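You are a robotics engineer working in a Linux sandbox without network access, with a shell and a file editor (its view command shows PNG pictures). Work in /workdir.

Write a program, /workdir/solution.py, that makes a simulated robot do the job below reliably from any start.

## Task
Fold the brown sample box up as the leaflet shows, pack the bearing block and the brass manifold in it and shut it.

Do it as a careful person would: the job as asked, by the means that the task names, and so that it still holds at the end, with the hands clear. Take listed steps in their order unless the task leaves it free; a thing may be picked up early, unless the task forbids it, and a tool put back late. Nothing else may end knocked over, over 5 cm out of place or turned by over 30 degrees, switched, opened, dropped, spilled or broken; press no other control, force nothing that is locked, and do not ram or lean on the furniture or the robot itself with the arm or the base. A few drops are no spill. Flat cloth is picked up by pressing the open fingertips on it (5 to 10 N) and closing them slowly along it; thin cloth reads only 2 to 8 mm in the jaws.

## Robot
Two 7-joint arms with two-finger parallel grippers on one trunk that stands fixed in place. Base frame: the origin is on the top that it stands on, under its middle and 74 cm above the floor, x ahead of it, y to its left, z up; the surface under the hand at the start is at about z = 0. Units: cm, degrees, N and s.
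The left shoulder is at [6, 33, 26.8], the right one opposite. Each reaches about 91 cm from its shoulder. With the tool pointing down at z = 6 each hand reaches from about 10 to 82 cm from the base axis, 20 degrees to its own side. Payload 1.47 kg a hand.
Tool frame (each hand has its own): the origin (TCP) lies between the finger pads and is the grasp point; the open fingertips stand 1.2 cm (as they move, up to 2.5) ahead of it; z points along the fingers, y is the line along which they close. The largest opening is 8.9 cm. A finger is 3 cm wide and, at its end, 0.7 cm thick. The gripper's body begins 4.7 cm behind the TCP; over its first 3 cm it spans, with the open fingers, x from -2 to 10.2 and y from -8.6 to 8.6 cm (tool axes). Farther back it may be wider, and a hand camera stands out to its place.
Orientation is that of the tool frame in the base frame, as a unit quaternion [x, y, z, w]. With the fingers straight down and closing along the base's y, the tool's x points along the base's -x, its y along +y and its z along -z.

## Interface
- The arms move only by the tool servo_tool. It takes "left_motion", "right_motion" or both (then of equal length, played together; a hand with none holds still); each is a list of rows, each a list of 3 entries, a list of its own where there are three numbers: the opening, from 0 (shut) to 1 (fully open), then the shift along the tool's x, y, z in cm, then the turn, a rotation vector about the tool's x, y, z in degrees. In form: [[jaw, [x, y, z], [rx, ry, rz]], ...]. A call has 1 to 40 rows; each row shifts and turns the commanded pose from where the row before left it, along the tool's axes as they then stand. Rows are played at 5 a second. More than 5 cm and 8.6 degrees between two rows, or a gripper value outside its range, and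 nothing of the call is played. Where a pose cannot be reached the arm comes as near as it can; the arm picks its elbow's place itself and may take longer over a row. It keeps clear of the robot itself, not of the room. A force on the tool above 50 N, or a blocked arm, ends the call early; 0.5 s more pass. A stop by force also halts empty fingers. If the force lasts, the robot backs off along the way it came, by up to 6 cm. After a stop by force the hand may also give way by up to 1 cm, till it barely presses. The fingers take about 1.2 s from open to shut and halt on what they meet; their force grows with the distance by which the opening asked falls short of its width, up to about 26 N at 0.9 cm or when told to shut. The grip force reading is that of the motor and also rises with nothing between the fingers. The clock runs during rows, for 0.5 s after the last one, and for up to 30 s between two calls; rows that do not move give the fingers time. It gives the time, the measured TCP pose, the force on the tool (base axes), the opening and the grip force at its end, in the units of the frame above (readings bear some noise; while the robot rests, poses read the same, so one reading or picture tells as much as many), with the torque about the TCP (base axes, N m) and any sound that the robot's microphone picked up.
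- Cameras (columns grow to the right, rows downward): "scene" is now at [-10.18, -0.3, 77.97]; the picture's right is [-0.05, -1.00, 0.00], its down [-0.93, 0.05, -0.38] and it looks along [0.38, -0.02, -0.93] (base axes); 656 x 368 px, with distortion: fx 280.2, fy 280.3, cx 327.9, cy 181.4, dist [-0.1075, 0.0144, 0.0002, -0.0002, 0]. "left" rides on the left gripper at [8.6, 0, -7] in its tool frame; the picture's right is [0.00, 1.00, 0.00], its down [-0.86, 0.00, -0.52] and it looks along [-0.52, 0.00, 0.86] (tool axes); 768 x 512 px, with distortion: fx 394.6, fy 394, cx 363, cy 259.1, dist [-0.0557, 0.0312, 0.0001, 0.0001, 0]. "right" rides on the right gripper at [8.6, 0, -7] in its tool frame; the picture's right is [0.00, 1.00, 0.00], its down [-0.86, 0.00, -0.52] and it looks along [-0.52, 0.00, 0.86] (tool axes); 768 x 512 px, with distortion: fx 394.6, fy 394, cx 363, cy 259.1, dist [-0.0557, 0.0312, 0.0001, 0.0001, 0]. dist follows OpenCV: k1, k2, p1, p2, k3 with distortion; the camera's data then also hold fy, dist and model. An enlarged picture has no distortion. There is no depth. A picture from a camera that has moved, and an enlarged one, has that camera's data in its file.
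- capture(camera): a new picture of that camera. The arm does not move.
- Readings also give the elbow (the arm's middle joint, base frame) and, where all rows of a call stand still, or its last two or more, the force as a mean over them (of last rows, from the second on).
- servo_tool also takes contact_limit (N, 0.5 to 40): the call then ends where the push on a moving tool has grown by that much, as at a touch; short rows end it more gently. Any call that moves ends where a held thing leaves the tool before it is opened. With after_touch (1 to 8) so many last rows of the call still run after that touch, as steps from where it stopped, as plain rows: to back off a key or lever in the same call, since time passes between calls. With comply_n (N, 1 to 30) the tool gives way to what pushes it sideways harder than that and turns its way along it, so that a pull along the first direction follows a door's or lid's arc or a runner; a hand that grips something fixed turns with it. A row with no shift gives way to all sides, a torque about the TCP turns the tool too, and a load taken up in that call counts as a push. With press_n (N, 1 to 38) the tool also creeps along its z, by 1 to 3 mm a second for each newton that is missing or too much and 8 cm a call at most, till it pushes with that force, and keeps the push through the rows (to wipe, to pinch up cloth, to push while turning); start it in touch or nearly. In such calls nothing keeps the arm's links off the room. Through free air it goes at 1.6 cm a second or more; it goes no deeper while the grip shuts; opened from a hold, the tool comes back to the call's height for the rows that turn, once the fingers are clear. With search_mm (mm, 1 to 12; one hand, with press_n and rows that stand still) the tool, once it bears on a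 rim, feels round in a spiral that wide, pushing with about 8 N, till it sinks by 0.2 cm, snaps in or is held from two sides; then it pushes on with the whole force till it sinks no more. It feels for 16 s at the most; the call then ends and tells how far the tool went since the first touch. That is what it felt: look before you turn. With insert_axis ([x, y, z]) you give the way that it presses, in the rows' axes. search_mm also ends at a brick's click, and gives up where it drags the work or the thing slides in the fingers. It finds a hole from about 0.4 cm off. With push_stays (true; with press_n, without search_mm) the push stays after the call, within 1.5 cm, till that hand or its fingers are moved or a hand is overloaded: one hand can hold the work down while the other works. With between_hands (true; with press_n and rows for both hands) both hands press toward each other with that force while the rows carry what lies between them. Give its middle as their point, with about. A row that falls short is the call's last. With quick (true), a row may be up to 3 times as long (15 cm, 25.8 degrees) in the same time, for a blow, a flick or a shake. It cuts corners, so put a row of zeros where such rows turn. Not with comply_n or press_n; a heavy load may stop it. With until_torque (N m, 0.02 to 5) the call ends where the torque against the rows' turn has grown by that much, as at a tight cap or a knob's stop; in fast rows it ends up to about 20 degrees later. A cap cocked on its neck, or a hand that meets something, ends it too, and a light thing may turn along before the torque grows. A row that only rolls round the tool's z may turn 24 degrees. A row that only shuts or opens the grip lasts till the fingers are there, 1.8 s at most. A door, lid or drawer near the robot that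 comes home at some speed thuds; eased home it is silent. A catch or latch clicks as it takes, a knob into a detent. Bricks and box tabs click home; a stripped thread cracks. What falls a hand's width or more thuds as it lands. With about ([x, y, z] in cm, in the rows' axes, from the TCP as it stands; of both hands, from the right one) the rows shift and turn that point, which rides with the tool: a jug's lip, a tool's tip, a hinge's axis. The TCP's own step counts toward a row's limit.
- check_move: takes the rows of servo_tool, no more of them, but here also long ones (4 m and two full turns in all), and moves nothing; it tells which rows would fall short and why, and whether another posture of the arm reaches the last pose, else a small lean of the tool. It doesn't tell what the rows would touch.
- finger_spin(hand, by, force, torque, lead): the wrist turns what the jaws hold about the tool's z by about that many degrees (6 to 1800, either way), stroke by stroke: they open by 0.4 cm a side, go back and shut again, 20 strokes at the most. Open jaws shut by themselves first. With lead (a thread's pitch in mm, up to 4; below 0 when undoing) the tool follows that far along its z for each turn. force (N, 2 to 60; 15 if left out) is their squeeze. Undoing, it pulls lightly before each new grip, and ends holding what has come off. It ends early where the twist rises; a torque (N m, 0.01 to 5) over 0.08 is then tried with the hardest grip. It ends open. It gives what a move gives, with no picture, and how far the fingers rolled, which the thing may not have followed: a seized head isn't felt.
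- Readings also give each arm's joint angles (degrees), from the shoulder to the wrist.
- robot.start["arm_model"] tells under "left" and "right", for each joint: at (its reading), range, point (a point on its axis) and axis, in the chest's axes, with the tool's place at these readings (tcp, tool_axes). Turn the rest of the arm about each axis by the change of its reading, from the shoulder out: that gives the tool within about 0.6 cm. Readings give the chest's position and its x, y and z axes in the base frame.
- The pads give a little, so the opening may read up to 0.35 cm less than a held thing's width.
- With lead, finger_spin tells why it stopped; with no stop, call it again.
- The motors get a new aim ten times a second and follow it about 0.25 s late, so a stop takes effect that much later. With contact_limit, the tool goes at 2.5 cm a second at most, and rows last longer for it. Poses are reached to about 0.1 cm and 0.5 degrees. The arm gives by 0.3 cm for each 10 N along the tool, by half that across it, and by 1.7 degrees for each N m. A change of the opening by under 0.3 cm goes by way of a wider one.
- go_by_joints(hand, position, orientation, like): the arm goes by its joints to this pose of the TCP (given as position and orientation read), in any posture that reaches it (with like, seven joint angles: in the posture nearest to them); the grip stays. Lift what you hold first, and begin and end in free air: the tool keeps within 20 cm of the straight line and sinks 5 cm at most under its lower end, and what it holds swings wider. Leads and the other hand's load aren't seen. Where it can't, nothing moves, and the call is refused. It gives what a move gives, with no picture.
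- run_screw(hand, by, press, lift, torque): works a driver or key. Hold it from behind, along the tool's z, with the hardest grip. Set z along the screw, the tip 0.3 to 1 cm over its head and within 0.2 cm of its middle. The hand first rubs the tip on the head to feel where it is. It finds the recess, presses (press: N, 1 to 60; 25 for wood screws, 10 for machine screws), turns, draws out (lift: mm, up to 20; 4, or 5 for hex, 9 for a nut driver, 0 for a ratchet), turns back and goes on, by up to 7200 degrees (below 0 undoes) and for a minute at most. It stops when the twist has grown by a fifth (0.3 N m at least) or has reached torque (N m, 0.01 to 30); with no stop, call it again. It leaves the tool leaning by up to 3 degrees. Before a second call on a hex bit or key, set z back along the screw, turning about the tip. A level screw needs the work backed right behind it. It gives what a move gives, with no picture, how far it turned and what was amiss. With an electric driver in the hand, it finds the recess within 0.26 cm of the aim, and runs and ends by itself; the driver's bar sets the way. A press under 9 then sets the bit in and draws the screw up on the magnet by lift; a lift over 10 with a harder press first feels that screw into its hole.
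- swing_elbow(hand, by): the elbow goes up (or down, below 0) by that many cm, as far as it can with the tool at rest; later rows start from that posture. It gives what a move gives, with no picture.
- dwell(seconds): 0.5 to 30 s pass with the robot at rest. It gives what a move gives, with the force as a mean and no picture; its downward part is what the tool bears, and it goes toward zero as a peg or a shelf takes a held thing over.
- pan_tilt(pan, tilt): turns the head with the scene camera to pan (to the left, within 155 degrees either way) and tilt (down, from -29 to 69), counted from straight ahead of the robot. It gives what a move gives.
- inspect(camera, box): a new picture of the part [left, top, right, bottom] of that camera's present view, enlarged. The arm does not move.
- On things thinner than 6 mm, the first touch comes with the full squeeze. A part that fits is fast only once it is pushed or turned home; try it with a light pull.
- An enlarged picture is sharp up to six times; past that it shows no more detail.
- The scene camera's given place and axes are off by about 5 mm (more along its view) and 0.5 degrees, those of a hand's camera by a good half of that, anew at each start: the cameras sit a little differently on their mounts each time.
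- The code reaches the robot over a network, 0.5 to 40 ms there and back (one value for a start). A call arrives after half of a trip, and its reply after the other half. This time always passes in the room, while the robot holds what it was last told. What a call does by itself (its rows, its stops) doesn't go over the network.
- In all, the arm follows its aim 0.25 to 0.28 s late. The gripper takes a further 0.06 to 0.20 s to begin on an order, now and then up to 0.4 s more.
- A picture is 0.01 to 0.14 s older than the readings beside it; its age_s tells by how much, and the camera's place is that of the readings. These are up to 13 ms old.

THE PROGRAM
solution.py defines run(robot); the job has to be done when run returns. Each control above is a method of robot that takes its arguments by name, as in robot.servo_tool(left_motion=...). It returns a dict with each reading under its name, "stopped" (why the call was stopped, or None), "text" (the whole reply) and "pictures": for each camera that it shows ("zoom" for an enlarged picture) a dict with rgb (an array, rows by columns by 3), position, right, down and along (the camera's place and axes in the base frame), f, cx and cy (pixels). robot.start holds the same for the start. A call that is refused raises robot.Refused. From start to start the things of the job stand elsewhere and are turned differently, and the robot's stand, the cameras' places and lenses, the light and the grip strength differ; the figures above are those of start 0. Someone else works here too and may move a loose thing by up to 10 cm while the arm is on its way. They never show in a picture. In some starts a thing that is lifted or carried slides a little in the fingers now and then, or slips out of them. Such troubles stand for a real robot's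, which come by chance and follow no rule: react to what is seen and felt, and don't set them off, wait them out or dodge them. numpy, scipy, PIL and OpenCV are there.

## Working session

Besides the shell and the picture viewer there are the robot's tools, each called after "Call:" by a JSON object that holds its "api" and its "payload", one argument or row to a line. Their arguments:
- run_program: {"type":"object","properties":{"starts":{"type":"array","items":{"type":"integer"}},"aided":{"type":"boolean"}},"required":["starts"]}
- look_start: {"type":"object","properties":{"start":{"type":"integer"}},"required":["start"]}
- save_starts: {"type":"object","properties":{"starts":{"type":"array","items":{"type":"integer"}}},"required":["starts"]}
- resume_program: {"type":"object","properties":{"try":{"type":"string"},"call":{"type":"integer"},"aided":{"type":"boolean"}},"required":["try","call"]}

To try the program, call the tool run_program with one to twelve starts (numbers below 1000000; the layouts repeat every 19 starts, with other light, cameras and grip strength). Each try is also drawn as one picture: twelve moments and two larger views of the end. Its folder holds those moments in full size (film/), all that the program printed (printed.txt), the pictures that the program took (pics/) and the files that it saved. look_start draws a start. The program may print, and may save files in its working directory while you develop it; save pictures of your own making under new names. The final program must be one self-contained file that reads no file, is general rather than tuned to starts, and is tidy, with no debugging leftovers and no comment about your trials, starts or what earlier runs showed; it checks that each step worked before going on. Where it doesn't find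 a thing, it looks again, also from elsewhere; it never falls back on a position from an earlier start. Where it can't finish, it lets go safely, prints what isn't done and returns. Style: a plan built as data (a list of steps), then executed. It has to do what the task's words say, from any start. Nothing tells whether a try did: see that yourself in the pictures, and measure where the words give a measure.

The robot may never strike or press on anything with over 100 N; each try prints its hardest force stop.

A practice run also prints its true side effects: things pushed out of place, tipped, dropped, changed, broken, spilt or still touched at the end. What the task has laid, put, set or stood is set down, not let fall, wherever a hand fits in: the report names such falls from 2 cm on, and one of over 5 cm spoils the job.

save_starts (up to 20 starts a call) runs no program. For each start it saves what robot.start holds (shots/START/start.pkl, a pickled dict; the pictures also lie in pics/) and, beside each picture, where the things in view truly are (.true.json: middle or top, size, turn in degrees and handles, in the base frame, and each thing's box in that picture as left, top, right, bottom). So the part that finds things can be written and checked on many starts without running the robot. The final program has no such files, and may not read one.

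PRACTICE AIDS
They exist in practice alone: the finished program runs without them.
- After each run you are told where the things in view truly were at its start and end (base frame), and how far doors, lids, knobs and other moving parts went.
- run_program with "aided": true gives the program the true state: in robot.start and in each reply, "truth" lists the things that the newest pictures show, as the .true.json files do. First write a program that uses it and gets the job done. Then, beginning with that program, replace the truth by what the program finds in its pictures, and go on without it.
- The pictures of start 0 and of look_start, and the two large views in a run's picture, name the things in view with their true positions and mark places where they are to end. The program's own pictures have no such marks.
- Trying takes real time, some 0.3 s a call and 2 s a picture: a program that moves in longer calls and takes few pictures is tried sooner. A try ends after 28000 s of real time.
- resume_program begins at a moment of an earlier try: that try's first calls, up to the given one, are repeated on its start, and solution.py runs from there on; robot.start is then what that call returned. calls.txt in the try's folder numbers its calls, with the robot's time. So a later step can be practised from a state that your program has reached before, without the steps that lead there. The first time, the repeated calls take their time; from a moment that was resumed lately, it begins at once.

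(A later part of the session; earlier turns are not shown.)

```bash
cd /workdir; cat src/d_table.py src/e_moves.py src/z_dev.py
```

```text
# ---------------------------------------------------------------- the table

LOOKOUTS = [(33, 42, 56), (60, 17, 54), (44, 58, 50), (28, 18, 56)]    # of the left camera; the right one's are mirrored
REACHED = (-10, 72, -70, 75)                                           # the area that is searched


class Table:
    """What is known of the table and of the things on it."""

    def __init__(self, rig):
        self.rig = rig
        self.cameras = {name: Camera(name) for name in ('scene', 'left', 'right')}
        self.leaflet, self.rail, self.box = Thing('leaflet', LEAFLET, {'board': 60}), Thing('rail', RAIL), Thing('box', BLANK)
        self.loose = Thing('stapler', STAPLER), Thing('bearing block', BLOCK), Thing('manifold', MANIFOLD)
        self.stapler, self.block, self.manifold = self.loose
        self.things = [self.leaflet, self.rail, self.box, *self.loose]
        self.stand = [Thing('post', POST, place=BASE)]
        self.stand += [Thing('foot', FOOT, place=Place(*hand.arm.foot[:2], 0)) for hand in rig.hands]
        self.grid = grid_of(-20, 80, -80, 100, 1)
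        self.bare = np.zeros(self.grid.shape[:2], bool)

    def views(self, *names):
        replies = {name: self.rig.robot.capture(camera=name) for name in names}
        for name in names: keep(replies[name], name)  #D
        return [View(self.cameras[name], reply['pictures'][name]) for name, reply in replies.items()]

    def look_out(self, hand, lookout=LOOKOUTS[0]):
        """Lifts the hand out of the way, its camera looking straight down."""
        R = down(0) @ turn(Y, CAMERA_PITCH)
        hand.travel(BASE.tool(np.multiply(lookout, (1, hand.side, 1)), R, CAMERA, 0))

    def survey(self, wanted, at_least=1):
        """Finds these things, looking from more places for as long as one of them is missing."""
        views, missing = [], [thing for thing in self.things if thing in wanted]
        for count, lookout in enumerate(LOOKOUTS, 1):
            for hand in sorted(self.rig.hands, key=lambda hand: -hand.side * hand.aim.p[1]):
                self.look_out(hand, lookout)
            views += self.views('left', 'right', 'scene') if count == 1 else self.views('left', 'right')
            for thing in missing[:] if count >= at_least else []:
                yaws = range(-75, 76, 4) if thing in (self.leaflet, self.rail) else range(0, thing.shape.period, 8)
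                if find(thing, views, REACHED, yaws, self.hiding(thing, missing)):
                    if thing not in self.loose:
                        fit(thing, views)
                    thing.home = thing.home or thing.place
                    missing.remove(thing)
                    told(thing)  #D
            if not missing:
                break
        for view in views:
            self.bare |= sample(view.scores['table'], view.project(self.grid)) > 0.7
        for thing in (self.leaflet, *self.loose):
            if thing.place:
                self.bare |= footprint(thing.corners(), self.grid, 2)
        if missing:
            raise Trouble('could not find the ' + ' and the '.join(thing.name for thing in missing))

    def hiding(self, thing, missing=()):
        """The things that could be taken for this one."""
        others = [self.leaflet, self.block, self.manifold] if thing in self.loose else []
        return self.stand[1:] + [other for other in others if other is not thing and other not in missing]

    def follow(self, thing, views, hinges=()):
        """Fits the thing near where it was last seen. Returns whether it was found there."""
        place, angles = thing.place, thing.angles
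        share = fit(thing, views, hinges, reaches=(1.2, 0.7, 0.4))
        if share < 0.8 or (thing in self.loose and not thing.place.near(place, 1, 10)):
            thing.place, thing.angles = place, angles
            yaws = place.yaw + (np.arange(-90, 90, 10) if thing in self.loose else np.arange(-40, 41, 4))
            area = place.x - 14, place.x + 14, place.y - 14, place.y + 14
            if not find(thing, views, area, yaws, self.hiding(thing), hinges):
                log('   LOST', thing.name, '%.2f' % share)  #D
                return False
            fit(thing, views, hinges, reaches=(0.7, 0.4))
        told(thing, share)  #D
        return True

    def solids(self, but=None, also=()):
        """The sides of the convex parts of all things but one, and where each part's sides begin."""
        parts = list(also)
        for thing in self.things + self.stand:
            if thing is not but and thing.place:
                corners = thing.corners()
                parts += [np.vstack([corners[0], corners[0] * (1, 1, 0)])] if len(corners) == 1 else corners
        if but is not self.leaflet:
            parts.append(self.leaflet.place.world([(x, y, z) for y in (-13, 13) for x, z in ((-9.5, 0), (9.7, 0), (5, 25))]))
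        sides = [ConvexHull(part).equations for part in parts]
        return np.vstack(sides), np.cumsum([0] + [len(part) for part in sides[:-1]])

    def clearance(self, hand, way, solids, load=()):
        """How near the arm, and balls given in its tool frame, come to the solids along the way; -inf if out of reach."""
        poses = way[:1] + divide(way, 5, 20)
        postures = hand.arm.follow(poses, hand.arm.posture(poses[0]))
        if postures is None:
            return -np.inf
        balls = [hand.arm.balls(joints, pose.opening) for joints, pose in zip(postures, poses)]
        balls += [np.r_[pose.p + pose.R @ ball[:3], ball[3]] for pose in poses for ball in load]
        balls, (sides, starts) = np.vstack(balls), solids
        return (np.maximum.reduceat(balls[:, :3] @ sides[:, :3].T + sides[:, 3], starts, axis=1).min(axis=1) - balls[:, 3]).min()

    def spots(self, thing, zones, margin, turns=(0,)):
        """The places on the bare table where the thing keeps a margin to all zones, the nearest first."""
        room = cv2.distanceTransform(np.uint8(self.bare & ~footprint(zones, self.grid)), cv2.DIST_L2, 5)
        spots = []
        for yaw in thing.place.yaw + np.array(turns):
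            outline = np.unique(np.int32(np.round(thing.rim(Place(0, 0, yaw))[::3, 0, :2])), axis=0)
            least = np.min([np.roll(room, -offset, axis=(0, 1)) for offset in outline], axis=0)
            spots += [Place(x, y, yaw) for x, y, _ in self.grid[::2, ::2][least[::2, ::2] > margin]]
        return sorted(spots, key=lambda spot: spot.distance(thing.place) + 0.05 * abs(spot.yaw - thing.place.yaw))


def first_clear(options, what, wanted=1.0, least=-0.2):
    """Of (clearance, choice) pairs, the first choice that leaves the wanted room, else the roomiest."""
    best = least, None
    for clearance, choice in options:
        if clearance > wanted:
            return choice
        if clearance > best[0]:
            best = clearance, choice
    if best[1] is None:
        raise Trouble(f'found no way to {what}')
    log('   tight %.2f to' % best[0], what)  #D
    return best[1]


# ---------------------------------------------------------------- moving things about

Carry = namedtuple('Carry', 'hand grasp way target')


class Mover:
    """Carries, slides, drags and pushes the things of the table."""

    def __init__(self, rig, table):
        self.rig, self.table = rig, table

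    def hands_near(self, place):
        return sorted(self.rig.hands, key=lambda hand: np.linalg.norm(hand.arm.foot - place.origin))

    def make_room_for(self, hand):
        other, = set(self.rig.hands) - {hand}
        if other.aim.p[2] < 40 or other.side * other.aim.p[1] < 35:
            self.table.look_out(other)

    def carries(self, thing, targets, floor, routes, also):
        """Ways to carry the thing to one of the targets, each with its clearance; upright grasps and low ways first."""
        table = self.table
        solids, later = table.solids(thing), table.solids(thing, also)
        length, width, _ = np.ptp(thing.corners(BASE)[0], axis=0)
        wide, loose = min(OPEN, width + 3), width + (1.4 if floor else 3)
        grasps = []
        for lean, hand, camera in product((0, -20, 15), self.hands_near(thing.place), (0, 180)):
            R = down(camera, lean, camera)
            tcp = (0, 0, 0.25 + finger_reach(width) * cosd(lean) + 1.5 * abs(sind(lean)))
            grasp = thing.place.tool(tcp, R, np.zeros(3), wide)
            room = table.clearance(hand, [raised(grasp, 37), grasp], solids)
            if room > -0.2:
                grasps.append((room, hand, R, tcp, grasp))
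        for target, (room, hand, R, tcp, grasp) in product(targets, grasps):
            if not 20 < np.linalg.norm(target.origin - hand.arm.foot) < 72:
                continue
            end = target.tool(tcp + floor * Z, R, np.zeros(3), loose)
            room = min(room, table.clearance(hand, [raised(end, 30), end], later))
            load = [np.r_[R.T @ (np.array([x, 0, width / 2]) - tcp), width / 2] for x in np.linspace(-1, 1, 5) * (length - width) / 2]
            for lift, route in product((4, 8, 12, 17, 22, 30), routes) if room > -0.2 else ():
                way = [grasp.p[:2], *route, end.p[:2]]
                turns = [grasp.R] + [end.R] * (len(way) - 1)
                way = [Pose(np.r_[xy, tcp[2] + lift], turned, width) for xy, turned in zip(way, turns)]
                on_way = table.clearance(hand, way, solids, load)
                yield min(room, on_way - 0.5), Carry(hand, grasp, way + [end], target)
                if on_way > 1.5 or (on_way == -np.inf and lift > 12):
                    break

    def carry(self, thing, targets, floor=0.0, routes=((),), also=()):
        """Picks the thing up and sets it down at the first target that can be reached."""
        table, hand = self.table, None
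        for _ in range(4):
            planned = thing.place
            carry = first_clear(self.carries(thing, targets, floor, routes, also), f'carry the {thing.name}')
            hover = raised(carry.grasp, 15)
            if hand is carry.hand and np.linalg.norm(hand.aim.p - hover.p) < 2 and np.trace(hand.aim.R.T @ hover.R) > 2.9:
                break
            hand = carry.hand
            self.make_room_for(hand)
            hand.travel(hover)
            if not table.follow(thing, table.views(hand.name)):
                table.survey([thing])
        else:
            raise Trouble(f'the {thing.name} does not stay where it is seen')
        *way, end = carry.way
        log('   carry', thing.name, hand.name, np.array(carry.target), 'lift %.0f' % way[0].p[2], len(way), 'z', end.R[:, 2])  #D
        hand.move(hover, raised(carry.grasp, carry.grasp.p[2] + thing.corners(BASE)[0][:, 2].max() + 1))
        if hand.move(carry.grasp, contact_limit=12):
            raise Trouble(f'the fingers met something on their way to the {thing.name}')
        hand.grip(0)
        if not -0.7 < hand.width - way[0].opening < 1.0:
            raise Trouble(f'the {thing.name} is not in the fingers')
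        hand.move(*(pose._replace(opening=0) for pose in way), raised(end, end.p[2] + 1.5)._replace(opening=0), step=3, carrying=True)
        hand.shift(-1.6 * Z, step=0.4, contact_limit=5, carrying=True)
        hand.grip(end.opening)
        thing.place = carry.target
        hand.move(raised(hand.aim, 15))
        if not table.follow(thing, table.views(hand.name)) or thing.place.distance(carry.target) > 3:
            raise Trouble(f'the {thing.name} does not lie where it was put')

    def slides(self, target):
        """Grips on a side edge of the leaflet's board from which it can be slid to the target."""
        table, leaflet = self.table, self.table.leaflet
        slope = np.array([cosd(60), 0, sind(60)])
        everything, others = table.solids(), table.solids(leaflet)
        for (tilt, height), hand, camera in product(((20, 15), (45, 15), (45, 26), (65, 26)), self.rig.hands, (1, -1)):
            R = tool_axes(-hand.side * cosd(tilt) * Y - sind(tilt) * slope, camera * slope)
            point = np.array([-9.5, hand.side * 20, CARD / 2]) + height * slope
            grip, end = (place.tool(point, R, np.zeros(3), 5.5) for place in (leaflet.place, target))
            way = [raised(backed(grip, 8), 40), backed(grip, 8), grip]
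            room = min(table.clearance(hand, way, everything),
                       table.clearance(hand, [grip, end, backed(end, 8), raised(backed(end, 8), 40)], others))
            yield room, (hand, point, R)

    def slide_leaflet(self, target):
        """Slides the leaflet by a side edge of its board."""
        table, leaflet = self.table, self.table.leaflet
        hand, point, R = first_clear(self.slides(target), 'slide the leaflet')
        log('   slide', hand.name, point, R[:, 2], R[:, 0], np.array(target))  #D
        self.make_room_for(hand)

        def grip_at(place, opening=None):
            return place.tool(point, R, np.zeros(3), opening)

        hand.travel(backed(grip_at(leaflet.place, 5.5), 8), 40)
        seen = leaflet.place
        if not table.follow(leaflet, table.views(hand.name, 'scene')) or not leaflet.place.near(seen, 3, 10):
            raise Trouble('the leaflet is not where it was')
        hand.move(backed(grip_at(leaflet.place), 4), grip_at(leaflet.place), step=2)
        hand.grip(0)
        if not 0.1 < hand.width < 1:
            raise Trouble('the leaflet is not in the fingers')
        distance = leaflet.place.distance(target)
        way = [grip_at(leaflet.place.toward(target, part)) for part in between(0, 1, int(distance) + 3)]
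        hand.move(*way[:-2], carrying=True)
        if hand.move(*way[-2:], contact_limit=4, carrying=True):
            hand.shift(-0.2 * unit(target.origin - leaflet.place.origin))
        hand.grip(5.5)
        leaflet.place = target
        hand.move(backed(hand.aim, 8))
        if not table.follow(leaflet, table.views(hand.name, 'scene')) or not leaflet.place.near(target, 2, 6):
            raise Trouble('the leaflet did not go along')
        table.look_out(hand)

    def pressed_spots(self, hand, target):
        """Where the hand could press on flat card to drag the box, with its tool's turn and the card's width around."""
        box, spots = self.table.box, []
        flat = [(0, 0, 8), (0, -4, 8), (0, 21, 8), (0, 25, 8), (5, 2, 3.5), (5, 20, 3.5), (-5, 2, 3.5), (-5, 20, 3.5)]
        if not box.angles:
            flat += [(0, -12, 7), (0, 11, 8), (7, -3, 6), (7, 5, 6), (6.5, 22, 6), (10.5, 0, 3), (10.5, 8, 3), (9.5, 23, 3)]
        for (x, y, width), lean in product(flat, (0, 12)):
            point = box.place.world((x, y, 0))
            toward = azimuth(unit(point) + unit(point - hand.arm.foot))
            R = box.place.axes.T @ down(wrap(box.place.yaw - target.yaw) / 2, lean, toward)
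            if np.linalg.norm(point) > 11 and np.linalg.norm(point - hand.arm.foot) > 19:
                spots.append(((x, y, 0), R, width - 0.2 * lean))
        return spots

    def drags(self, target):
        """Ways to drag the box toward the target, with both hands or else with one; the longest and firmest first."""
        table, box = self.table, self.table.box
        solids, choices = table.solids(box), []
        left, right = ([(hand, *spot) for spot in self.pressed_spots(hand, target)] for hand in self.rig.hands)
        for a, b in product(left, right):
            apart = box.place.world(a[1]) - box.place.world(b[1])
            if apart[1] > 14 and a[1][1] - b[1][1] > 19:
                choices.append((20 + min(a[3], b[3]) + 0.1 * (a[1][1] - b[1][1]) + 0.1 * (a[3] + b[3]), [a, b]))
        choices += [(spot[3] - 0.2 * np.hypot(spot[1][0], spot[1][1] - 7), [spot]) for spot in left + right]
        rooms = {}
        for _, presses in sorted(choices, key=lambda choice: -choice[0]):
            goal = target if len(presses) == 2 else target._replace(yaw=box.place.yaw)
            travel = max(np.linalg.norm(goal.world(point) - box.place.world(point)) for _, point, _, _ in presses)
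            goal = box.place.toward(goal, min(1, 2.5 * min(press[3] for press in presses) / max(travel, 0.1)))
            for hand, point, R, _ in presses:
                if (hand, id(R)) not in rooms:
                    start, end = (place.tool(point + 0.5 * Z, R, opening=0) for place in (box.place, goal))
                    rooms[hand, id(R)] = table.clearance(hand, [raised(start, 22), start, end], solids)
            yield min(rooms[hand, id(R)] for hand, _, R, _ in presses), (presses, goal)

    def drag_box(self, target, distance=0.6, angle=1.5):
        """Drags the open box over the table under pressing fingertips. Returns the last views of it."""
        table, box, views = self.table, self.table.box, []
        for _ in range(12):
            if box.place.near(target, distance, angle):
                return views
            presses, goal = first_clear(self.drags(target), 'drag the box')
            log('   drag', [(h.name, p, R[:, 2].round(1)) for h, p, R, _ in presses], np.array(goal))  #D
            hands, planned = [press[0] for press in presses], box.place

            def ways(place, *heights):
                return {hand: [place.tool(point + (z + 1.4 * np.hypot(*R[:2, 2]) / 2) * Z, R, opening=0) for z in heights]
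                        for hand, point, R, _ in presses}

            if len(hands) == 1:
                self.make_room_for(hands[0])
            hovers = ways(planned, 16)
            if any(np.linalg.norm(hand.aim.p - way[0].p) > 3 for hand, way in hovers.items()):
                for hand in sorted(hands, key=lambda hand: hand.side * (hand.aim.p[1] - hovers[hand][0].p[1])):
                    hand.travel(hovers[hand][0], 37 if hand.aim.p[2] > 30 else 18)
                self.see_box(table.views(*(hand.name for hand in hands), 'scene'))
                if not box.place.near(planned, 2, 6):
                    continue
            self.rig.play(ways(box.place, 3, 1, CARD, CARD - 0.4), rest=1)
            steps = int(max(box.place.distance(goal), 0.25 * abs(goal.yaw - box.place.yaw))) + 2
            along = [ways(box.place.toward(goal, part / DRAG_YIELD), CARD - 0.4) for part in between(0, 1, steps)]
            self.rig.play({hand: [way[hand][0] for way in along] for hand in hands}, rest=1)
            for hand in hands: show(hand, 'dragged')  #D
            self.rig.play({hand: [raised(hand.aim, 3.5), raised(hand.aim, 18.5)] for hand in hands})
            box.place = goal
            views = table.views(*(hand.name for hand in hands), 'scene')
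            self.see_box(views)
        raise Trouble('the box did not come to its place')

    def see_box(self, views, hinges=()):
        if not self.table.follow(self.table.box, views, hinges):
            raise Trouble('lost sight of the box')

    def pushes(self, toward, distance):
        """Ways to push the shut box toward an azimuth of its own frame with the spread fingers."""
        table, box, way_of = self.table, self.table.box, heading(toward)
        everything, others = table.solids(), table.solids(box)
        for lean, hand, camera in product((0, 15), self.hands_near(box.place), (toward, toward + 180)):
            R = down(camera, lean, toward + 180)
            behind, end = (box.place.tool(way_of * (along - 10.2) + 1.5 * Z, R, finger_reach(OPEN) * Z, OPEN)
                           for along in (-1.5, distance))
            yield min(table.clearance(hand, [raised(behind, 30), behind], everything),
                      table.clearance(hand, [behind, end, raised(end, 30)], others)), (hand, behind, end)

    def push_box(self, target):
        table, box = self.table, self.table.box
        for axis in (1, 0):
            distance = box.place.local(target.origin)[axis]
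            if abs(distance) > 1:
                toward = azimuth(np.sign(distance) * np.eye(3)[axis])
                hand, behind, end = first_clear(self.pushes(toward, abs(distance)), 'push the box aside', 0.6)
                self.make_room_for(hand)
                hand.travel(raised(behind, 10))
                hand.move(behind, end, step=1.2)
                hand.move(raised(hand.aim._replace(p=end.p + unit(behind.p - end.p)), 0), raised(end, 22))
                box.place = box.place.moved(*(distance * np.eye(2)[axis]))
                self.see_box(table.views(hand.name, 'scene'))


DRAG_YIELD = 0.85                # share of the fingers' way that the card goes along


# ---- development only
import pickle, base64, traceback
np.set_printoptions(precision=2, suppress=True, linewidth=200)
_LOG = open('log.txt', 'w')
DEV = dict(calls=0, time=0.0, k=0, old={}, truth={})
def log(*a): print('%6.1f' % DEV['time'], *a, file=_LOG, flush=True)
def note(r):
    DEV['time'] = r.get('time', DEV['time'])
    extra = [l for l in r['text'].split('\n') if not l.startswith(('time', 'left_', 'right_', 'chest', 'head', 'left joints', 'right joints', 'stops so far'))]
    if extra: log('   >>', r['stopped'], '|', ' | '.join(extra)[:260])
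class Counting:
    def __init__(s, robot): s.r = robot; s.start = robot.start; s.Refused = robot.Refused
    def __getattr__(s, name):
        def f(**kw):
            DEV['calls'] += 1
            return getattr(s.r, name)(**kw)
        return f
def keep(reply, camera):
    DEV['k'] += 1
    pic = reply['pictures'][camera]; T = {t['name'].replace('brown sample ', ''): t for t in reply.get('truth') or []}
    cv2.imwrite('p%02d.png' % DEV['k'], pic['rgb'][:, :, ::-1])
    pickle.dump(dict({k: v for k, v in pic.items() if k != 'rgb'}, truth=T, camera=camera), open('p%02d.pkl' % DEV['k'], 'wb'))
    DEV['truth'].update(T)
    b = T.get('box'); old = DEV['old']
    ch = {k: t['now'] for k, t in T.items() if 'now' in t and k.startswith('box') and abs(t['now'] - old.get(k, 0)) > 0.6}
    old.update(ch)
    log('  [%d %s]' % (DEV['k'], camera[0]), b and (b['centre'], b['yaw'], b['tilt']), ' '.join('%s=%g' % (''.join(w[0] for w in k[4:].split()), v) for k, v in ch.items()))
def show(hand, tag='', frame=None):
    f = frame or BASE; p, R, _ = hand.pose
    log('  ', tag, hand.name[0], 'tip', f.local(p + R @ TIP), 'err', (p - hand.aim.p) @ f.axes, 'F', hand.force @ f.axes, 'w', hand.width, hand.reading('joint angles').round().astype(int))
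```

```bash
cd /workdir; cat dev/prim.py dev/prim2.py
```

```text
OPEN=8.89
def tipz(w): return -3.0+np.sqrt(5.5**2-(0.49*w-0.81)**2)
def give(R,F):
    z=R[:,2]; F=np.asarray(F,float); a=(F@z)*z
    return 0.03*a+0.06*(F-a)
def padpt(R,out,w):
    """tip of the pad of the finger that lies towards 'out'"""
    return np.array([0,np.sign(R[:,1]@out)*w/2,tipz(w)])
def rise(b,h,z=24):
    p,R=b.cmd[h]
    if p[2]<z: b.move(h,[(p-R[:,2]*6,R),(np.r_[(p-R[:,2]*6)[:2],max(z,(p-R[:,2]*6)[2])],R)])
    b.sync(h) if 0 else None
def lean_on(b,h,N):
    for k in range(6):
        F=b.F(h); e=np.array([0,0,N])-F
        if k and abs(e[2])<2 and np.hypot(*e[:2])<2: break
        p,Q=b.cmd[h]; b.move(h,[(p-e*[0.045,0.045,0.027],Q)],0.3,rest=3)
    b.show(h,'hold %d'%k)
def hold(b,h,xy,R,N=30,go=True):
    low=np.array([xy[0],xy[1],0.29+1.4*abs(R[2,0])])
    if go: b.goto(h,*b.W(low-R[:,2]*20,R))
    b.move(h,[(*b.W(low-R[:,2]*8,R),0),b.W(low-R[:,2]*1.0,R),b.W(low,R),b.W(low-[0,0,0.2],R)],rest=3)
    lean_on(b,h,N)
def wall(b,h,hinge,out,L,cam,top=130,secs=0,go=True,w=4.0,side=0,lap=1.6,back=(),upd=None):
    """raise the flap whose hinge passes 'hinge', lying towards azimuth 'out'"""
    o=hv(out); R=down(out+cam,6,out); pt=padpt(R,o,w); H=np.array([hinge[0],hinge[1],0.]); Z=np.array([0,0,1.])
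    P=lambda d,z:b.W(H+o*d+Z*z,R,pt)
    push=lambda:b.F(h)@b.B@o
    def at():
        p,Q=b.pose(h); v=b.B.T@(p+Q@pt-b.o)-H; return np.array([v@o,v[2]])
    if go: b.goto(h,*P(L+0.7,22))
    b.move(h,[(*P(L+0.8,3),w/OPEN)])
    for k in range(4):
        b.move(h,[P(L+0.8,0.5),P(L+0.7,0.04),P(L+0.1,0.04),P(L-0.45,0.04)],rest=3); d=L-0.45; log('   touch',at(),push())
        d-=min(0.8,(12-push())*0.062); b.move(h,[P(d,0.04)],rest=2); log('   push',at(),push())
        b.move(h,[P(d-(L-0.7)*(1-cosd(a)),0.04+(L-0.28)*sind(a)) for a in range(5,51,5)],rest=3); log('   lift',at(),push()); f=push(); b.angles(h,'lifted')
        b.move(h,[P(L+0.9,(L-0.28)*sind(50))]); upd(b,h) if upd else b.angles(h,'released',update=True)
        if f>2: break
    H=H+side*hv(out+90); r=L-lap
    b.move(h,[P(L+0.9,0.35)])
    b.move(h,[P(L*cosd(a),0.15+L*sind(a)-lap) for a in range(22,90,6)]); b.show(h,'90')
    def A(a):
        Q=down(out+cam,6+max(0,a-130)*0.5,out); return b.W(H+o*(r*cosd(a)+0.15*sind(a))+Z*(0.15+r*sind(a)-0.15*cosd(a)),Q,pt)
    def ang():
        v=at()-[0,0.15]; return np.degrees(np.arctan2(v[1],v[0])+np.arcsin(0.15/np.linalg.norm(v)))-2
    c=top+2; b.move(h,[A(a) for a in np.linspace(90,c,9)],rest=3)
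    for k in range(4):
        if ang()>top-1: break
        c+=1.3*(top-ang()); b.move(h,[A(c)],rest=3)
    b.show(h,'top %d %.1f'%(k,ang())); b.angles(h,'top')
    b.last=b.r.dwell(seconds=secs)
    b.move(h,[A(a) for a in np.linspace(c,top*0.6-18,9)],rest=1); b.angles(h,'rest')
    pin=padpt(R,-o,w); I=lambda a:b.W(H+o*(r*cosd(a)-0.15*sind(a))+Z*(0.15+r*sind(a)),R,pin)
    for bk in back:
        b.move(h,[I(100),I(90),I(bk)],rest=3); b.angles(h,'back %d'%bk)
        b.move(h,[I(100)],rest=1); b.angles(h,'rest')
    p,Q=b.cmd[h]; b.move(h,[(p+[0,0,5],Q)])
def ear(b,h,s,e,alpha,cam,top=150,go=False,r=4.0,secs=5,lean=22):
    piv=np.array([s*8.8,e*7.85,0])
    def P(a,z,off=0):
        R=down(cam,np.interp(a,[40,90,140],[lean,0,-8]),90-90*s)
        d=np.array([-s*sind(a),e*cosd(a),0]); m=np.array([-s*cosd(a),-e*sind(a),0])
        sup=1.5*abs(R[:,0]@m)+np.interp(a,[40,90,140],[0.75,1.2,0.8])*abs(R[:,1]@m)+0.15+off
        return b.W(piv+r*d-sup*m+[0,0,z],R)
    if go: b.goto(h,*P(-20,20,1))
    b.move(h,[(*P(-20,8,0.7),0),P(-20,0.9,0.7)])
    b.move(h,[P(a,0.9) for a in np.linspace(-20,40,9)],rest=1); b.show(h,'ear40'); b.angles(h)
    b.move(h,[P(a,0.9+np.clip((a-40)/50,0,1)*0.7) for a in np.linspace(45,top,16)],rest=2); b.show(h,'ear'); b.angles(h,'top'); b.last=b.r.dwell(seconds=secs)
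    b.move(h,[P(a,1.6) for a in np.linspace(top,95,6)]+[P(95,1.6,1),P(95,9,1)]); b.angles(h,'rest')

def carry(b,h,c,yaw,w,to,yaw2,zto=0):
    R=down(yaw); R2=down(yaw2); z=tipz(w)+0.15; j=(w+2.5)/OPEN
    b.goto(h,np.array([c[0],c[1],22]),R)
    b.move(h,[(np.array([c[0],c[1],z]),R,j)]); b.grip(h,0); b.move(h,[],rest=2); b.show(h,'gripped')
    b.move(h,[(np.array([c[0],c[1],z+8]),R),(np.array([to[0],to[1],z+8]),R2),(np.array([to[0],to[1],z+zto+0.5]),R2),(np.array([to[0],to[1],z+zto]),R2)],rest=1); b.show(h,'set')
    b.grip(h,(w+1.2)/OPEN); b.move(h,[(np.array([to[0],to[1],22]),R2)])
def upright(b,h,s,y,cam):
    R=down(cam); sup=1.5*abs(R[0,0])+1.2*abs(R[0,1])
    P=lambda x,z:b.W([s*(x+sup),y,z],R)
    b.move(h,[P(11.5,8),P(11.5,2.2),P(10.2,2.2),P(8.7,2.2)],rest=4); b.angles(h,'upright')
    b.move(h,[P(10.5,2.2),P(10.5,9)]); b.angles(h,'rest')
def stroke(b,h,hinge,out,L,cam,N=7,top=40,w=4.0,go=False,edge=None):
    o=hv(out); R=down(out+cam,6,out); pt=padpt(R,o,w); H=np.array([hinge[0],hinge[1],0.]); Z=np.array([0,0,1.])
    P=lambda d,z:b.W(H+o*d+Z*z,R,pt)
    push=lambda:b.F(h)@b.B@o
    def at():
        p,Q=b.pose(h); v=b.B.T@(p+Q@pt-b.o)-H; return np.array([v@o,v[2]])
    if go: b.goto(h,*P(L+0.7,22))
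    b.move(h,[(*P(L+0.8,3),w/OPEN)])
    for k in range(4):
        b.move(h,[P(L+0.8,0.5),P(L+0.7,0.04),P(L+0.1,0.04),P(L-0.3,0.04)],rest=3); d=L-0.3; log('   touch',at(),push())
        d-=min(0.8,(N-push())*0.062); b.move(h,[P(d,0.04)],rest=2); log('   push',at(),push())
        r=L-N*0.062
        b.move(h,[P(d-r*(1-cosd(a)),0.04+(L-0.28)*sind(a)) for a in np.linspace(0,top,13)[1:]],rest=3); log('   lift',at(),b.B.T@b.F(h)); f=push(); b.angles(h,'lifted')
        b.move(h,[P(L+0.9,(L-0.28)*sind(top))]); b.angles(h,'released',update=True)
        if f>1.2: break
def sidelift(b,h,s,e,x,rad,cam,N=6,top=35,w=7.0,lean=15,go=False,toe=0):
    """raise the chain at the front (e=-1) or back (e=1) by its side edge at s*x, rad from the hinge"""
    out=90-90*s+toe*s*e; o=hv(out); R=down(out+cam,lean,out); pt=padpt(R,o,w)
    P=lambda d,a,z=0:b.W(np.array([s*x,e*(8.15+rad*cosd(a)),z+rad*sind(a)])+o*d,R,pt)
    push=lambda:b.F(h)@b.B@o
    def at():
        p,Q=b.pose(h); return b.B.T@(p+Q@pt-b.o)
    if go: b.goto(h,*P(0.8,0,22))
    b.move(h,[(*P(0.8,0,3),w/OPEN)])
    for k in range(3):
        b.move(h,[P(0.8,0,0.5),P(0.7,0,0.04),P(0.1,0,0.04),P(-0.3,0,0.04)],rest=3); d=-0.3; log('   touch',at(),b.B.T@b.F(h))
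        d-=min(0.8,(N-push())*0.062); b.move(h,[P(d,0,0.04)],rest=2); log('   push',at(),b.B.T@b.F(h))
        b.move(h,[P(d,a,0.04) for a in np.linspace(0,top,11)[1:]],rest=3); log('   lift',at(),b.B.T@b.F(h)); f=push(); b.angles(h,'lifted')
        b.move(h,[P(2,top)]); b.angles(h,'released',update=True)
        if f>1.2: break
def chain(b,h,hinge,out,C,cam,top=90,lap=1.2,w=4.0,lean=10,secs=4):
    o=hv(out); R=down(out+cam,lean,out); pt=padpt(R,o,w); H=np.array([hinge[0],hinge[1],0.]); Z=np.array([0,0,1.])
    P=lambda d,z:b.W(H+o*d+Z*z,R,pt)
    b.move(h,[P(C+1.8,3),P(C+1.6,0.1),P(C-0.1,0.1)],rest=2); b.show(h,'at')
    a0=np.degrees(np.arcsin(lap/C))
    for lo,hi in ((a0,30),(30,60),(60,top)):
        b.move(h,[P(C*cosd(a)-0.15,0.1+C*sind(a)-lap) for a in np.linspace(lo,hi,8)[1:]],rest=2); b.show(h,hi); b.angles(h)
    b.last=b.r.dwell(seconds=secs)
    b.move(h,[P(C*cosd(a)+0.5,C*sind(a)-lap) for a in np.linspace(top,40,6)]); b.angles(h,'rest')
def rollover(b,h,cam=0):
    def Pz(T,w,lean):
        R=down(cam,lean,-90); return (*b.W([0,T[0],T[1]],R,padpt(R,hv(90),w)+(0)),w/OPEN)
    w=6
    b.move(h,[Pz((-18.5,11),w,15),Pz((-18.5,6.5),w,15)]); b.angles(h,'before')
    C=10.0
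    b.move(h,[Pz((-8.15-C*cosd(a)-0.9,C*sind(a)),w,15) for a in np.linspace(45,90,9)],rest=2); b.show(h,'up'); b.angles(h)
    def T(be,r=4.1):
        piv=np.array([-8.15+0.7*sind(be/2),5.7+0.7*cosd(be/2)]); u=np.array([sind(be),cosd(be)]); n=np.array([-cosd(be),sind(be)])
        return piv+r*u+0.15*n-np.array([0.65*max(0,cosd(be)),0])
    for lo,hi in ((0,45),(45,75),(75,95)):
        b.move(h,[Pz(T(be),w,15) for be in np.linspace(lo,hi,6)[1:]],rest=2); b.show(h,hi); b.angles(h)
    for be,lean in ((105,15),(120,12),(135,8),(150,4),(162,0)):
        t=T(be,3.8); w=(t[0]+8.45)/cosd(lean)
        b.move(h,[Pz(t,w,lean)],rest=3); b.show(h,be); b.angles(h)
    R=down(cam); b.move(h,[(*b.W([0,-7.8,2.2],R),0)],rest=8); b.show(h,'pinch'); b.angles(h)
    b.grip(h,2.5/OPEN); b.move(h,[b.W([0,-7.8,12],R)]); b.angles(h+' scene','rest')

def unhold(b,h,to):
    p,R=b.cmd[h]; b.move(h,[(p-R[:,2]*1.5+[0,0,.3],R)],0.4); b.sync(h); p,R=b.cmd[h]
    b.move(h,[(p-R[:,2]*10,R),b.W(to,b.B.T@R)])
def roll2(b,h,cam=0):
    u=lambda a:np.array([-cosd(a),sind(a)])
    def knee(th,ga): return np.array([-8.15,0.15])+5.55*u(th)+0.7*u((th+ga)/2)
    def Pz(T,w,lean):
        R=down(cam,lean,-90); return (*b.W([0,T[0],T[1]],R,padpt(R,hv(90),w)),w/OPEN)
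    def T(th,ga,r):
        return knee(th,ga)+r*u(ga)+0.15*u(ga-90)-np.array([0.65*np.clip((180-ga)/10,0,1),0])
    w=8; lean=5
    b.move(h,[Pz((-17.5,12),w,lean),Pz((-16.5,8.2),w,lean)]); b.angles(h,'before')
    path=[(50,68,4.4),(68,95,4.4),(74,120,4.4),(76,140,4.4),(78,160,4.4),(81,180,4.4)]
    for p,q in zip(path,path[1:]):
        b.move(h,[Pz(T(*(np.array(p)+(np.array(q)-p)*t)),w,lean) for t in np.linspace(0,1,6)[1:]],rest=2); b.show(h,q); b.angles(h)
    for ga in (197,214,231,246):
        t=np.array([-7.46,5.65 if ga>205 else 6])+4.55*u(ga)+0.15*u(ga-90); w=(t[0]+8.6)
        b.move(h,[Pz(t,w,0)],rest=2); b.show(h,t); b.angles(h)
    b.shift(h,[0,0,0.25],rest=2); b.show(h,'ease')
    def G(w,lean,z):
        R=down(cam,lean,-90); return (*b.W([0,-8.3,z],R,padpt(R,hv(-90),w)),0)
    z=1.5
    for lean in (3,6,9,3,0,3,6):
        w=b.last[h+'_gripper_width']; b.move(h,[G(max(1,w-0.5),lean,z)],turn=2,rest=2); b.show(h,lean); b.angles(h)
        if b.last[h+'_gripper_width']<1.2: break
    b.move(h,[G(1,0,z)],turn=2,rest=2); b.show(h,'pinch'); b.angles(h)
    b.shift(h,[0,0,-0.5],0.25,rest=2); b.show(h,'press'); b.angles(h)
    b.grip(h,3/OPEN); b.grip(h,3/OPEN); R=down(cam); b.move(h,[b.W([0,-7.8,12],R)]); b.angles(h+' scene','rest')
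def roll3(b,h,cam=0,cam2=0):
    u=lambda a:np.array([-cosd(a),sind(a)])
    def knee(th,ga): return np.array([-8.15,0.15])+5.55*u(th)+0.7*u(th+np.clip(ga-th-25,(ga-th)/2,95))
    R=down(cam,5,-90); sup=1.5*abs(R[1,0])+0.65*abs(R[1,1])
    def T(th,ga,r):
        t=knee(th,ga)+r*u(ga)+0.15*u(ga-90)+np.array([sup*np.clip((ga-180)/15,-1,1),0])
        return b.W([0,t[0],t[1]],R)
    b.move(h,[(*b.W([0,-18,12],R),0),b.W([0,-17,8],R)]); b.angles(h,'before')
    path=[(50,68,4.4),(68,95,4.4),(74,120,4.4),(77,140,4.3),(80,160,4.1),(84,180,4.0),(88,200,4.0),(89,220,4.2),(89,240,4.3)]
    for p,q in zip(path,path[1:]):
        b.move(h,[T(*(np.array(p)+(np.array(q)-p)*t)) for t in np.linspace(0,1,6)[1:]],rest=2); b.show(h,q); b.angles(h)
    b.last=b.r.dwell(seconds=3)
    b.move(h,[T(89,225,4.3),T(89,210,4.3),T(88,195,4.5),b.W([0,-2,8],R),b.W([0,-5,11],R)]); b.angles(h,'rest')
    R=down(cam2); 
    def J(y,z,w): return (*b.W([0,y,z],R,padpt(R,hv(-90),w)),max(0,w/OPEN))
    b.move(h,[J(-13.5,10,6.8),J(-13.5,2.9,6.8)]); b.angles(h,'round')
    b.move(h,[J(-8.3-5.6*cosd(a),min(3.3,5.55*sind(a)-1.1),6.8) for a in np.linspace(45,89,9)],rest=2); b.show(h,'wall'); b.angles(h)
    for ga,z in ((200,3.2),(210,2.5),(220,1.8),(230,1.2),(240,0.7),(250,0.6),(260,1.0),(268,1.5)):
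        e=np.array([-7.52,6.0])+5.2*u(ga)+0.15*u(ga-90); w=e[0]+8.35-0.35
        p,Q,j=J(-8.35,z,w+0.25); b.move(h,[(p,Q,w/OPEN)],0.4,rest=2); b.show(h,ga); b.angles(h)
    p,Q,j=J(-8.3,1.6,1); b.move(h,[(p,Q,0)],rest=4); b.show(h,'pinch'); b.angles(h)
    b.shift(h,[0,0,-0.8],0.25,rest=2); b.show(h,'press'); b.angles(h)
    b.shift(h,[0,0,0.4],0.25); b.grip(h,3/OPEN); b.grip(h,3/OPEN); b.move(h,[b.W([0,-7.8,12],R)]); b.angles(h+' scene','rest')
def roll4(b,h,cam=0):
    def J(y,z,w,lean,sq=0):
        R=down(cam,lean,-90); return (*b.W([0,y,z],R,padpt(R,hv(-90),w)),max(0,(w-sq)/OPEN))
    b.move(h,[J(-13.5,11,8.6,7),J(-13.5,4.0,8.6,7)]); b.angles(h,'round')
    b.move(h,[J(-8.3-5.6*cosd(a),np.interp(a,[45,89],[4.0,4.7]),np.interp(a,[45,89],[8.6,7]),7) for a in np.linspace(45,89,9)],rest=2); b.show(h,'wall'); b.angles(h)
    b.move(h,[J(-8.35,4.7,6,7),J(-8.35,4.7,5.5,7,0.7)],rest=3); b.show(h,'squeeze'); b.angles(h)
    for z,lean,w in ((3.7,6,5.45),(2.7,5,5.2),(1.8,4,4.6),(1.0,3,3.8),(0.45,2,2.8),(0.45,0,2.0),(1.0,0,1.4),(1.6,0,1.0)):
        b.move(h,[J(-8.35,z,w,lean,0.5)],0.3,rest=2); b.show(h,z); b.angles(h)
    b.grip(h,0); b.show(h,'pinch'); b.angles(h)
    b.shift(h,[0,0,-0.8],0.25,rest=2); b.show(h,'press'); b.angles(h)
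    b.shift(h,[0,0,0.4],0.25); b.grip(h,3/OPEN); b.grip(h,3/OPEN); b.angles(h,'open'); b.move(h,[b.W([0,-7.8,12],down(cam))]); b.angles(h+' scene','rest')
def strip(b,g,x=0,N=12):
    R=down(0,30,-90); low=np.array([x,-7.85,5.85+0.33])
    b.move(g,[(*b.W(low-R[:,2]*8,R),0),b.W(low+[0,0,1],R),b.W(low,R),b.W(low-[0,0,0.2],R)],rest=3); lean_on(b,g,N)
def lidpose(b,bw,ps,r,lam=25):
    t=np.array([8.15,0.15])+5.55*np.array([cosd(bw),sind(bw)])+r*np.array([cosd(ps),sind(ps)])+0.15*np.array([sind(ps),-cosd(ps)])
    e=0.65*np.array([cosd(lam),-sind(lam)]); n=np.array([sind(ps),-cosd(ps)])
    t=t+e*np.clip(e@n*8,-1,1)
    return b.W([0,t[0],t[1]],down(0,lam,90))
def lidframe(b,cam):
    T=b.angles(cam); yaw=T['box']['yaw'] if 'box' in T else b.yaw; c=np.array(T['box lid']['centre']); log('   lid',c,T.get('box',{}).get('centre'),T.get('box',{}).get('tilt'))
    b.setbox(c-21.1*hv(yaw+90),yaw)
def swing(b,a,back=0):
    Q=Rax([1,0,0],-a); R=Q@down(90,37,-90)
    return b.W(np.array([0,8.15,0.15])+Q@np.array([8.65,-6.65,1.85])-R[:,2]*back,R)
def lidpt(al,r,bw=88):
    return np.array([8.15+5.55*cosd(bw),0.15+5.55*sind(bw)])+r*np.array([-cosd(al),sind(al)])+0.15*np.array([sind(al),cosd(al)])
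def claw(b,x,al,r,lam,w,cam=180,bw=88):
    """rear fingertip on the lid at r"""
    R=down(cam,lam,90); A=lidpt(al,r,bw)+max(0,0.65*sind(lam-al))*np.array([sind(al),cosd(al)])
    return (*b.W([x,A[0],A[1]],R,padpt(R,hv(90),w)),w/OPEN)
def tuck(b,x,al,r,fl,rb,cam=180,bw=88):
    A=lidpt(al,r,bw); g=180-al+fl
    K=lidpt(al,15.2,bw)-0.15*np.array([sind(al),cosd(al)])
    B=K+rb*np.array([cosd(g),sind(g)])+0.15*np.array([sind(g),-cosd(g)])
    d=B-A; lam=np.degrees(np.arctan2(d[1],-d[0])); log('    tuck',al,fl,A,B,'lam %.1f w %.2f'%(lam,np.hypot(*d)))
    return claw(b,x,al,r,lam,np.hypot(*d),cam,bw)
def inside(b,cam,tag=''):
    T=b.angles(cam,tag)
    if 'box' in T: c=np.array(T['box']['centre']); yaw=T['box']['yaw']; b.setbox(c+0.1*hv(yaw+90),yaw)
def chainpt(bw,l,r):
    ps=bw+l; return np.array([8.15,0.15])+5.55*np.array([cosd(bw),sind(bw)])+r*np.array([cosd(ps),sind(ps)])+0.15*np.array([sind(ps),-cosd(ps)])
def edge(b,x,t,lam,side,w=0,cam=0):
    """tip edge (side=-1: the one toward -y) of the shut fingers at t; lam: lean toward +y"""
    R=down(cam,lam,90); pt=np.array([0,np.sign(R[1,1])*side*0.65,2.45])
    return (*b.W([x,t[0],t[1]],R,pt),0)
def cup(b,x,A,lam,w,cam=0):
    R=down(cam,lam,90); return (*b.W([x,A[0],A[1]],R,padpt(R,hv(-90),w)),min(1,w/OPEN))
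def cup2(b,x,al,r,B=(8.35,4.3)):
    A=chainpt(90,90-al,r); d=np.array(B)-A; log('    cup',al,A,np.degrees(np.arctan2(-d[1],d[0])),np.hypot(*d))
    return cup(b,x,A,np.degrees(np.arctan2(-d[1],d[0])),min(OPEN,np.hypot(*d)))
```

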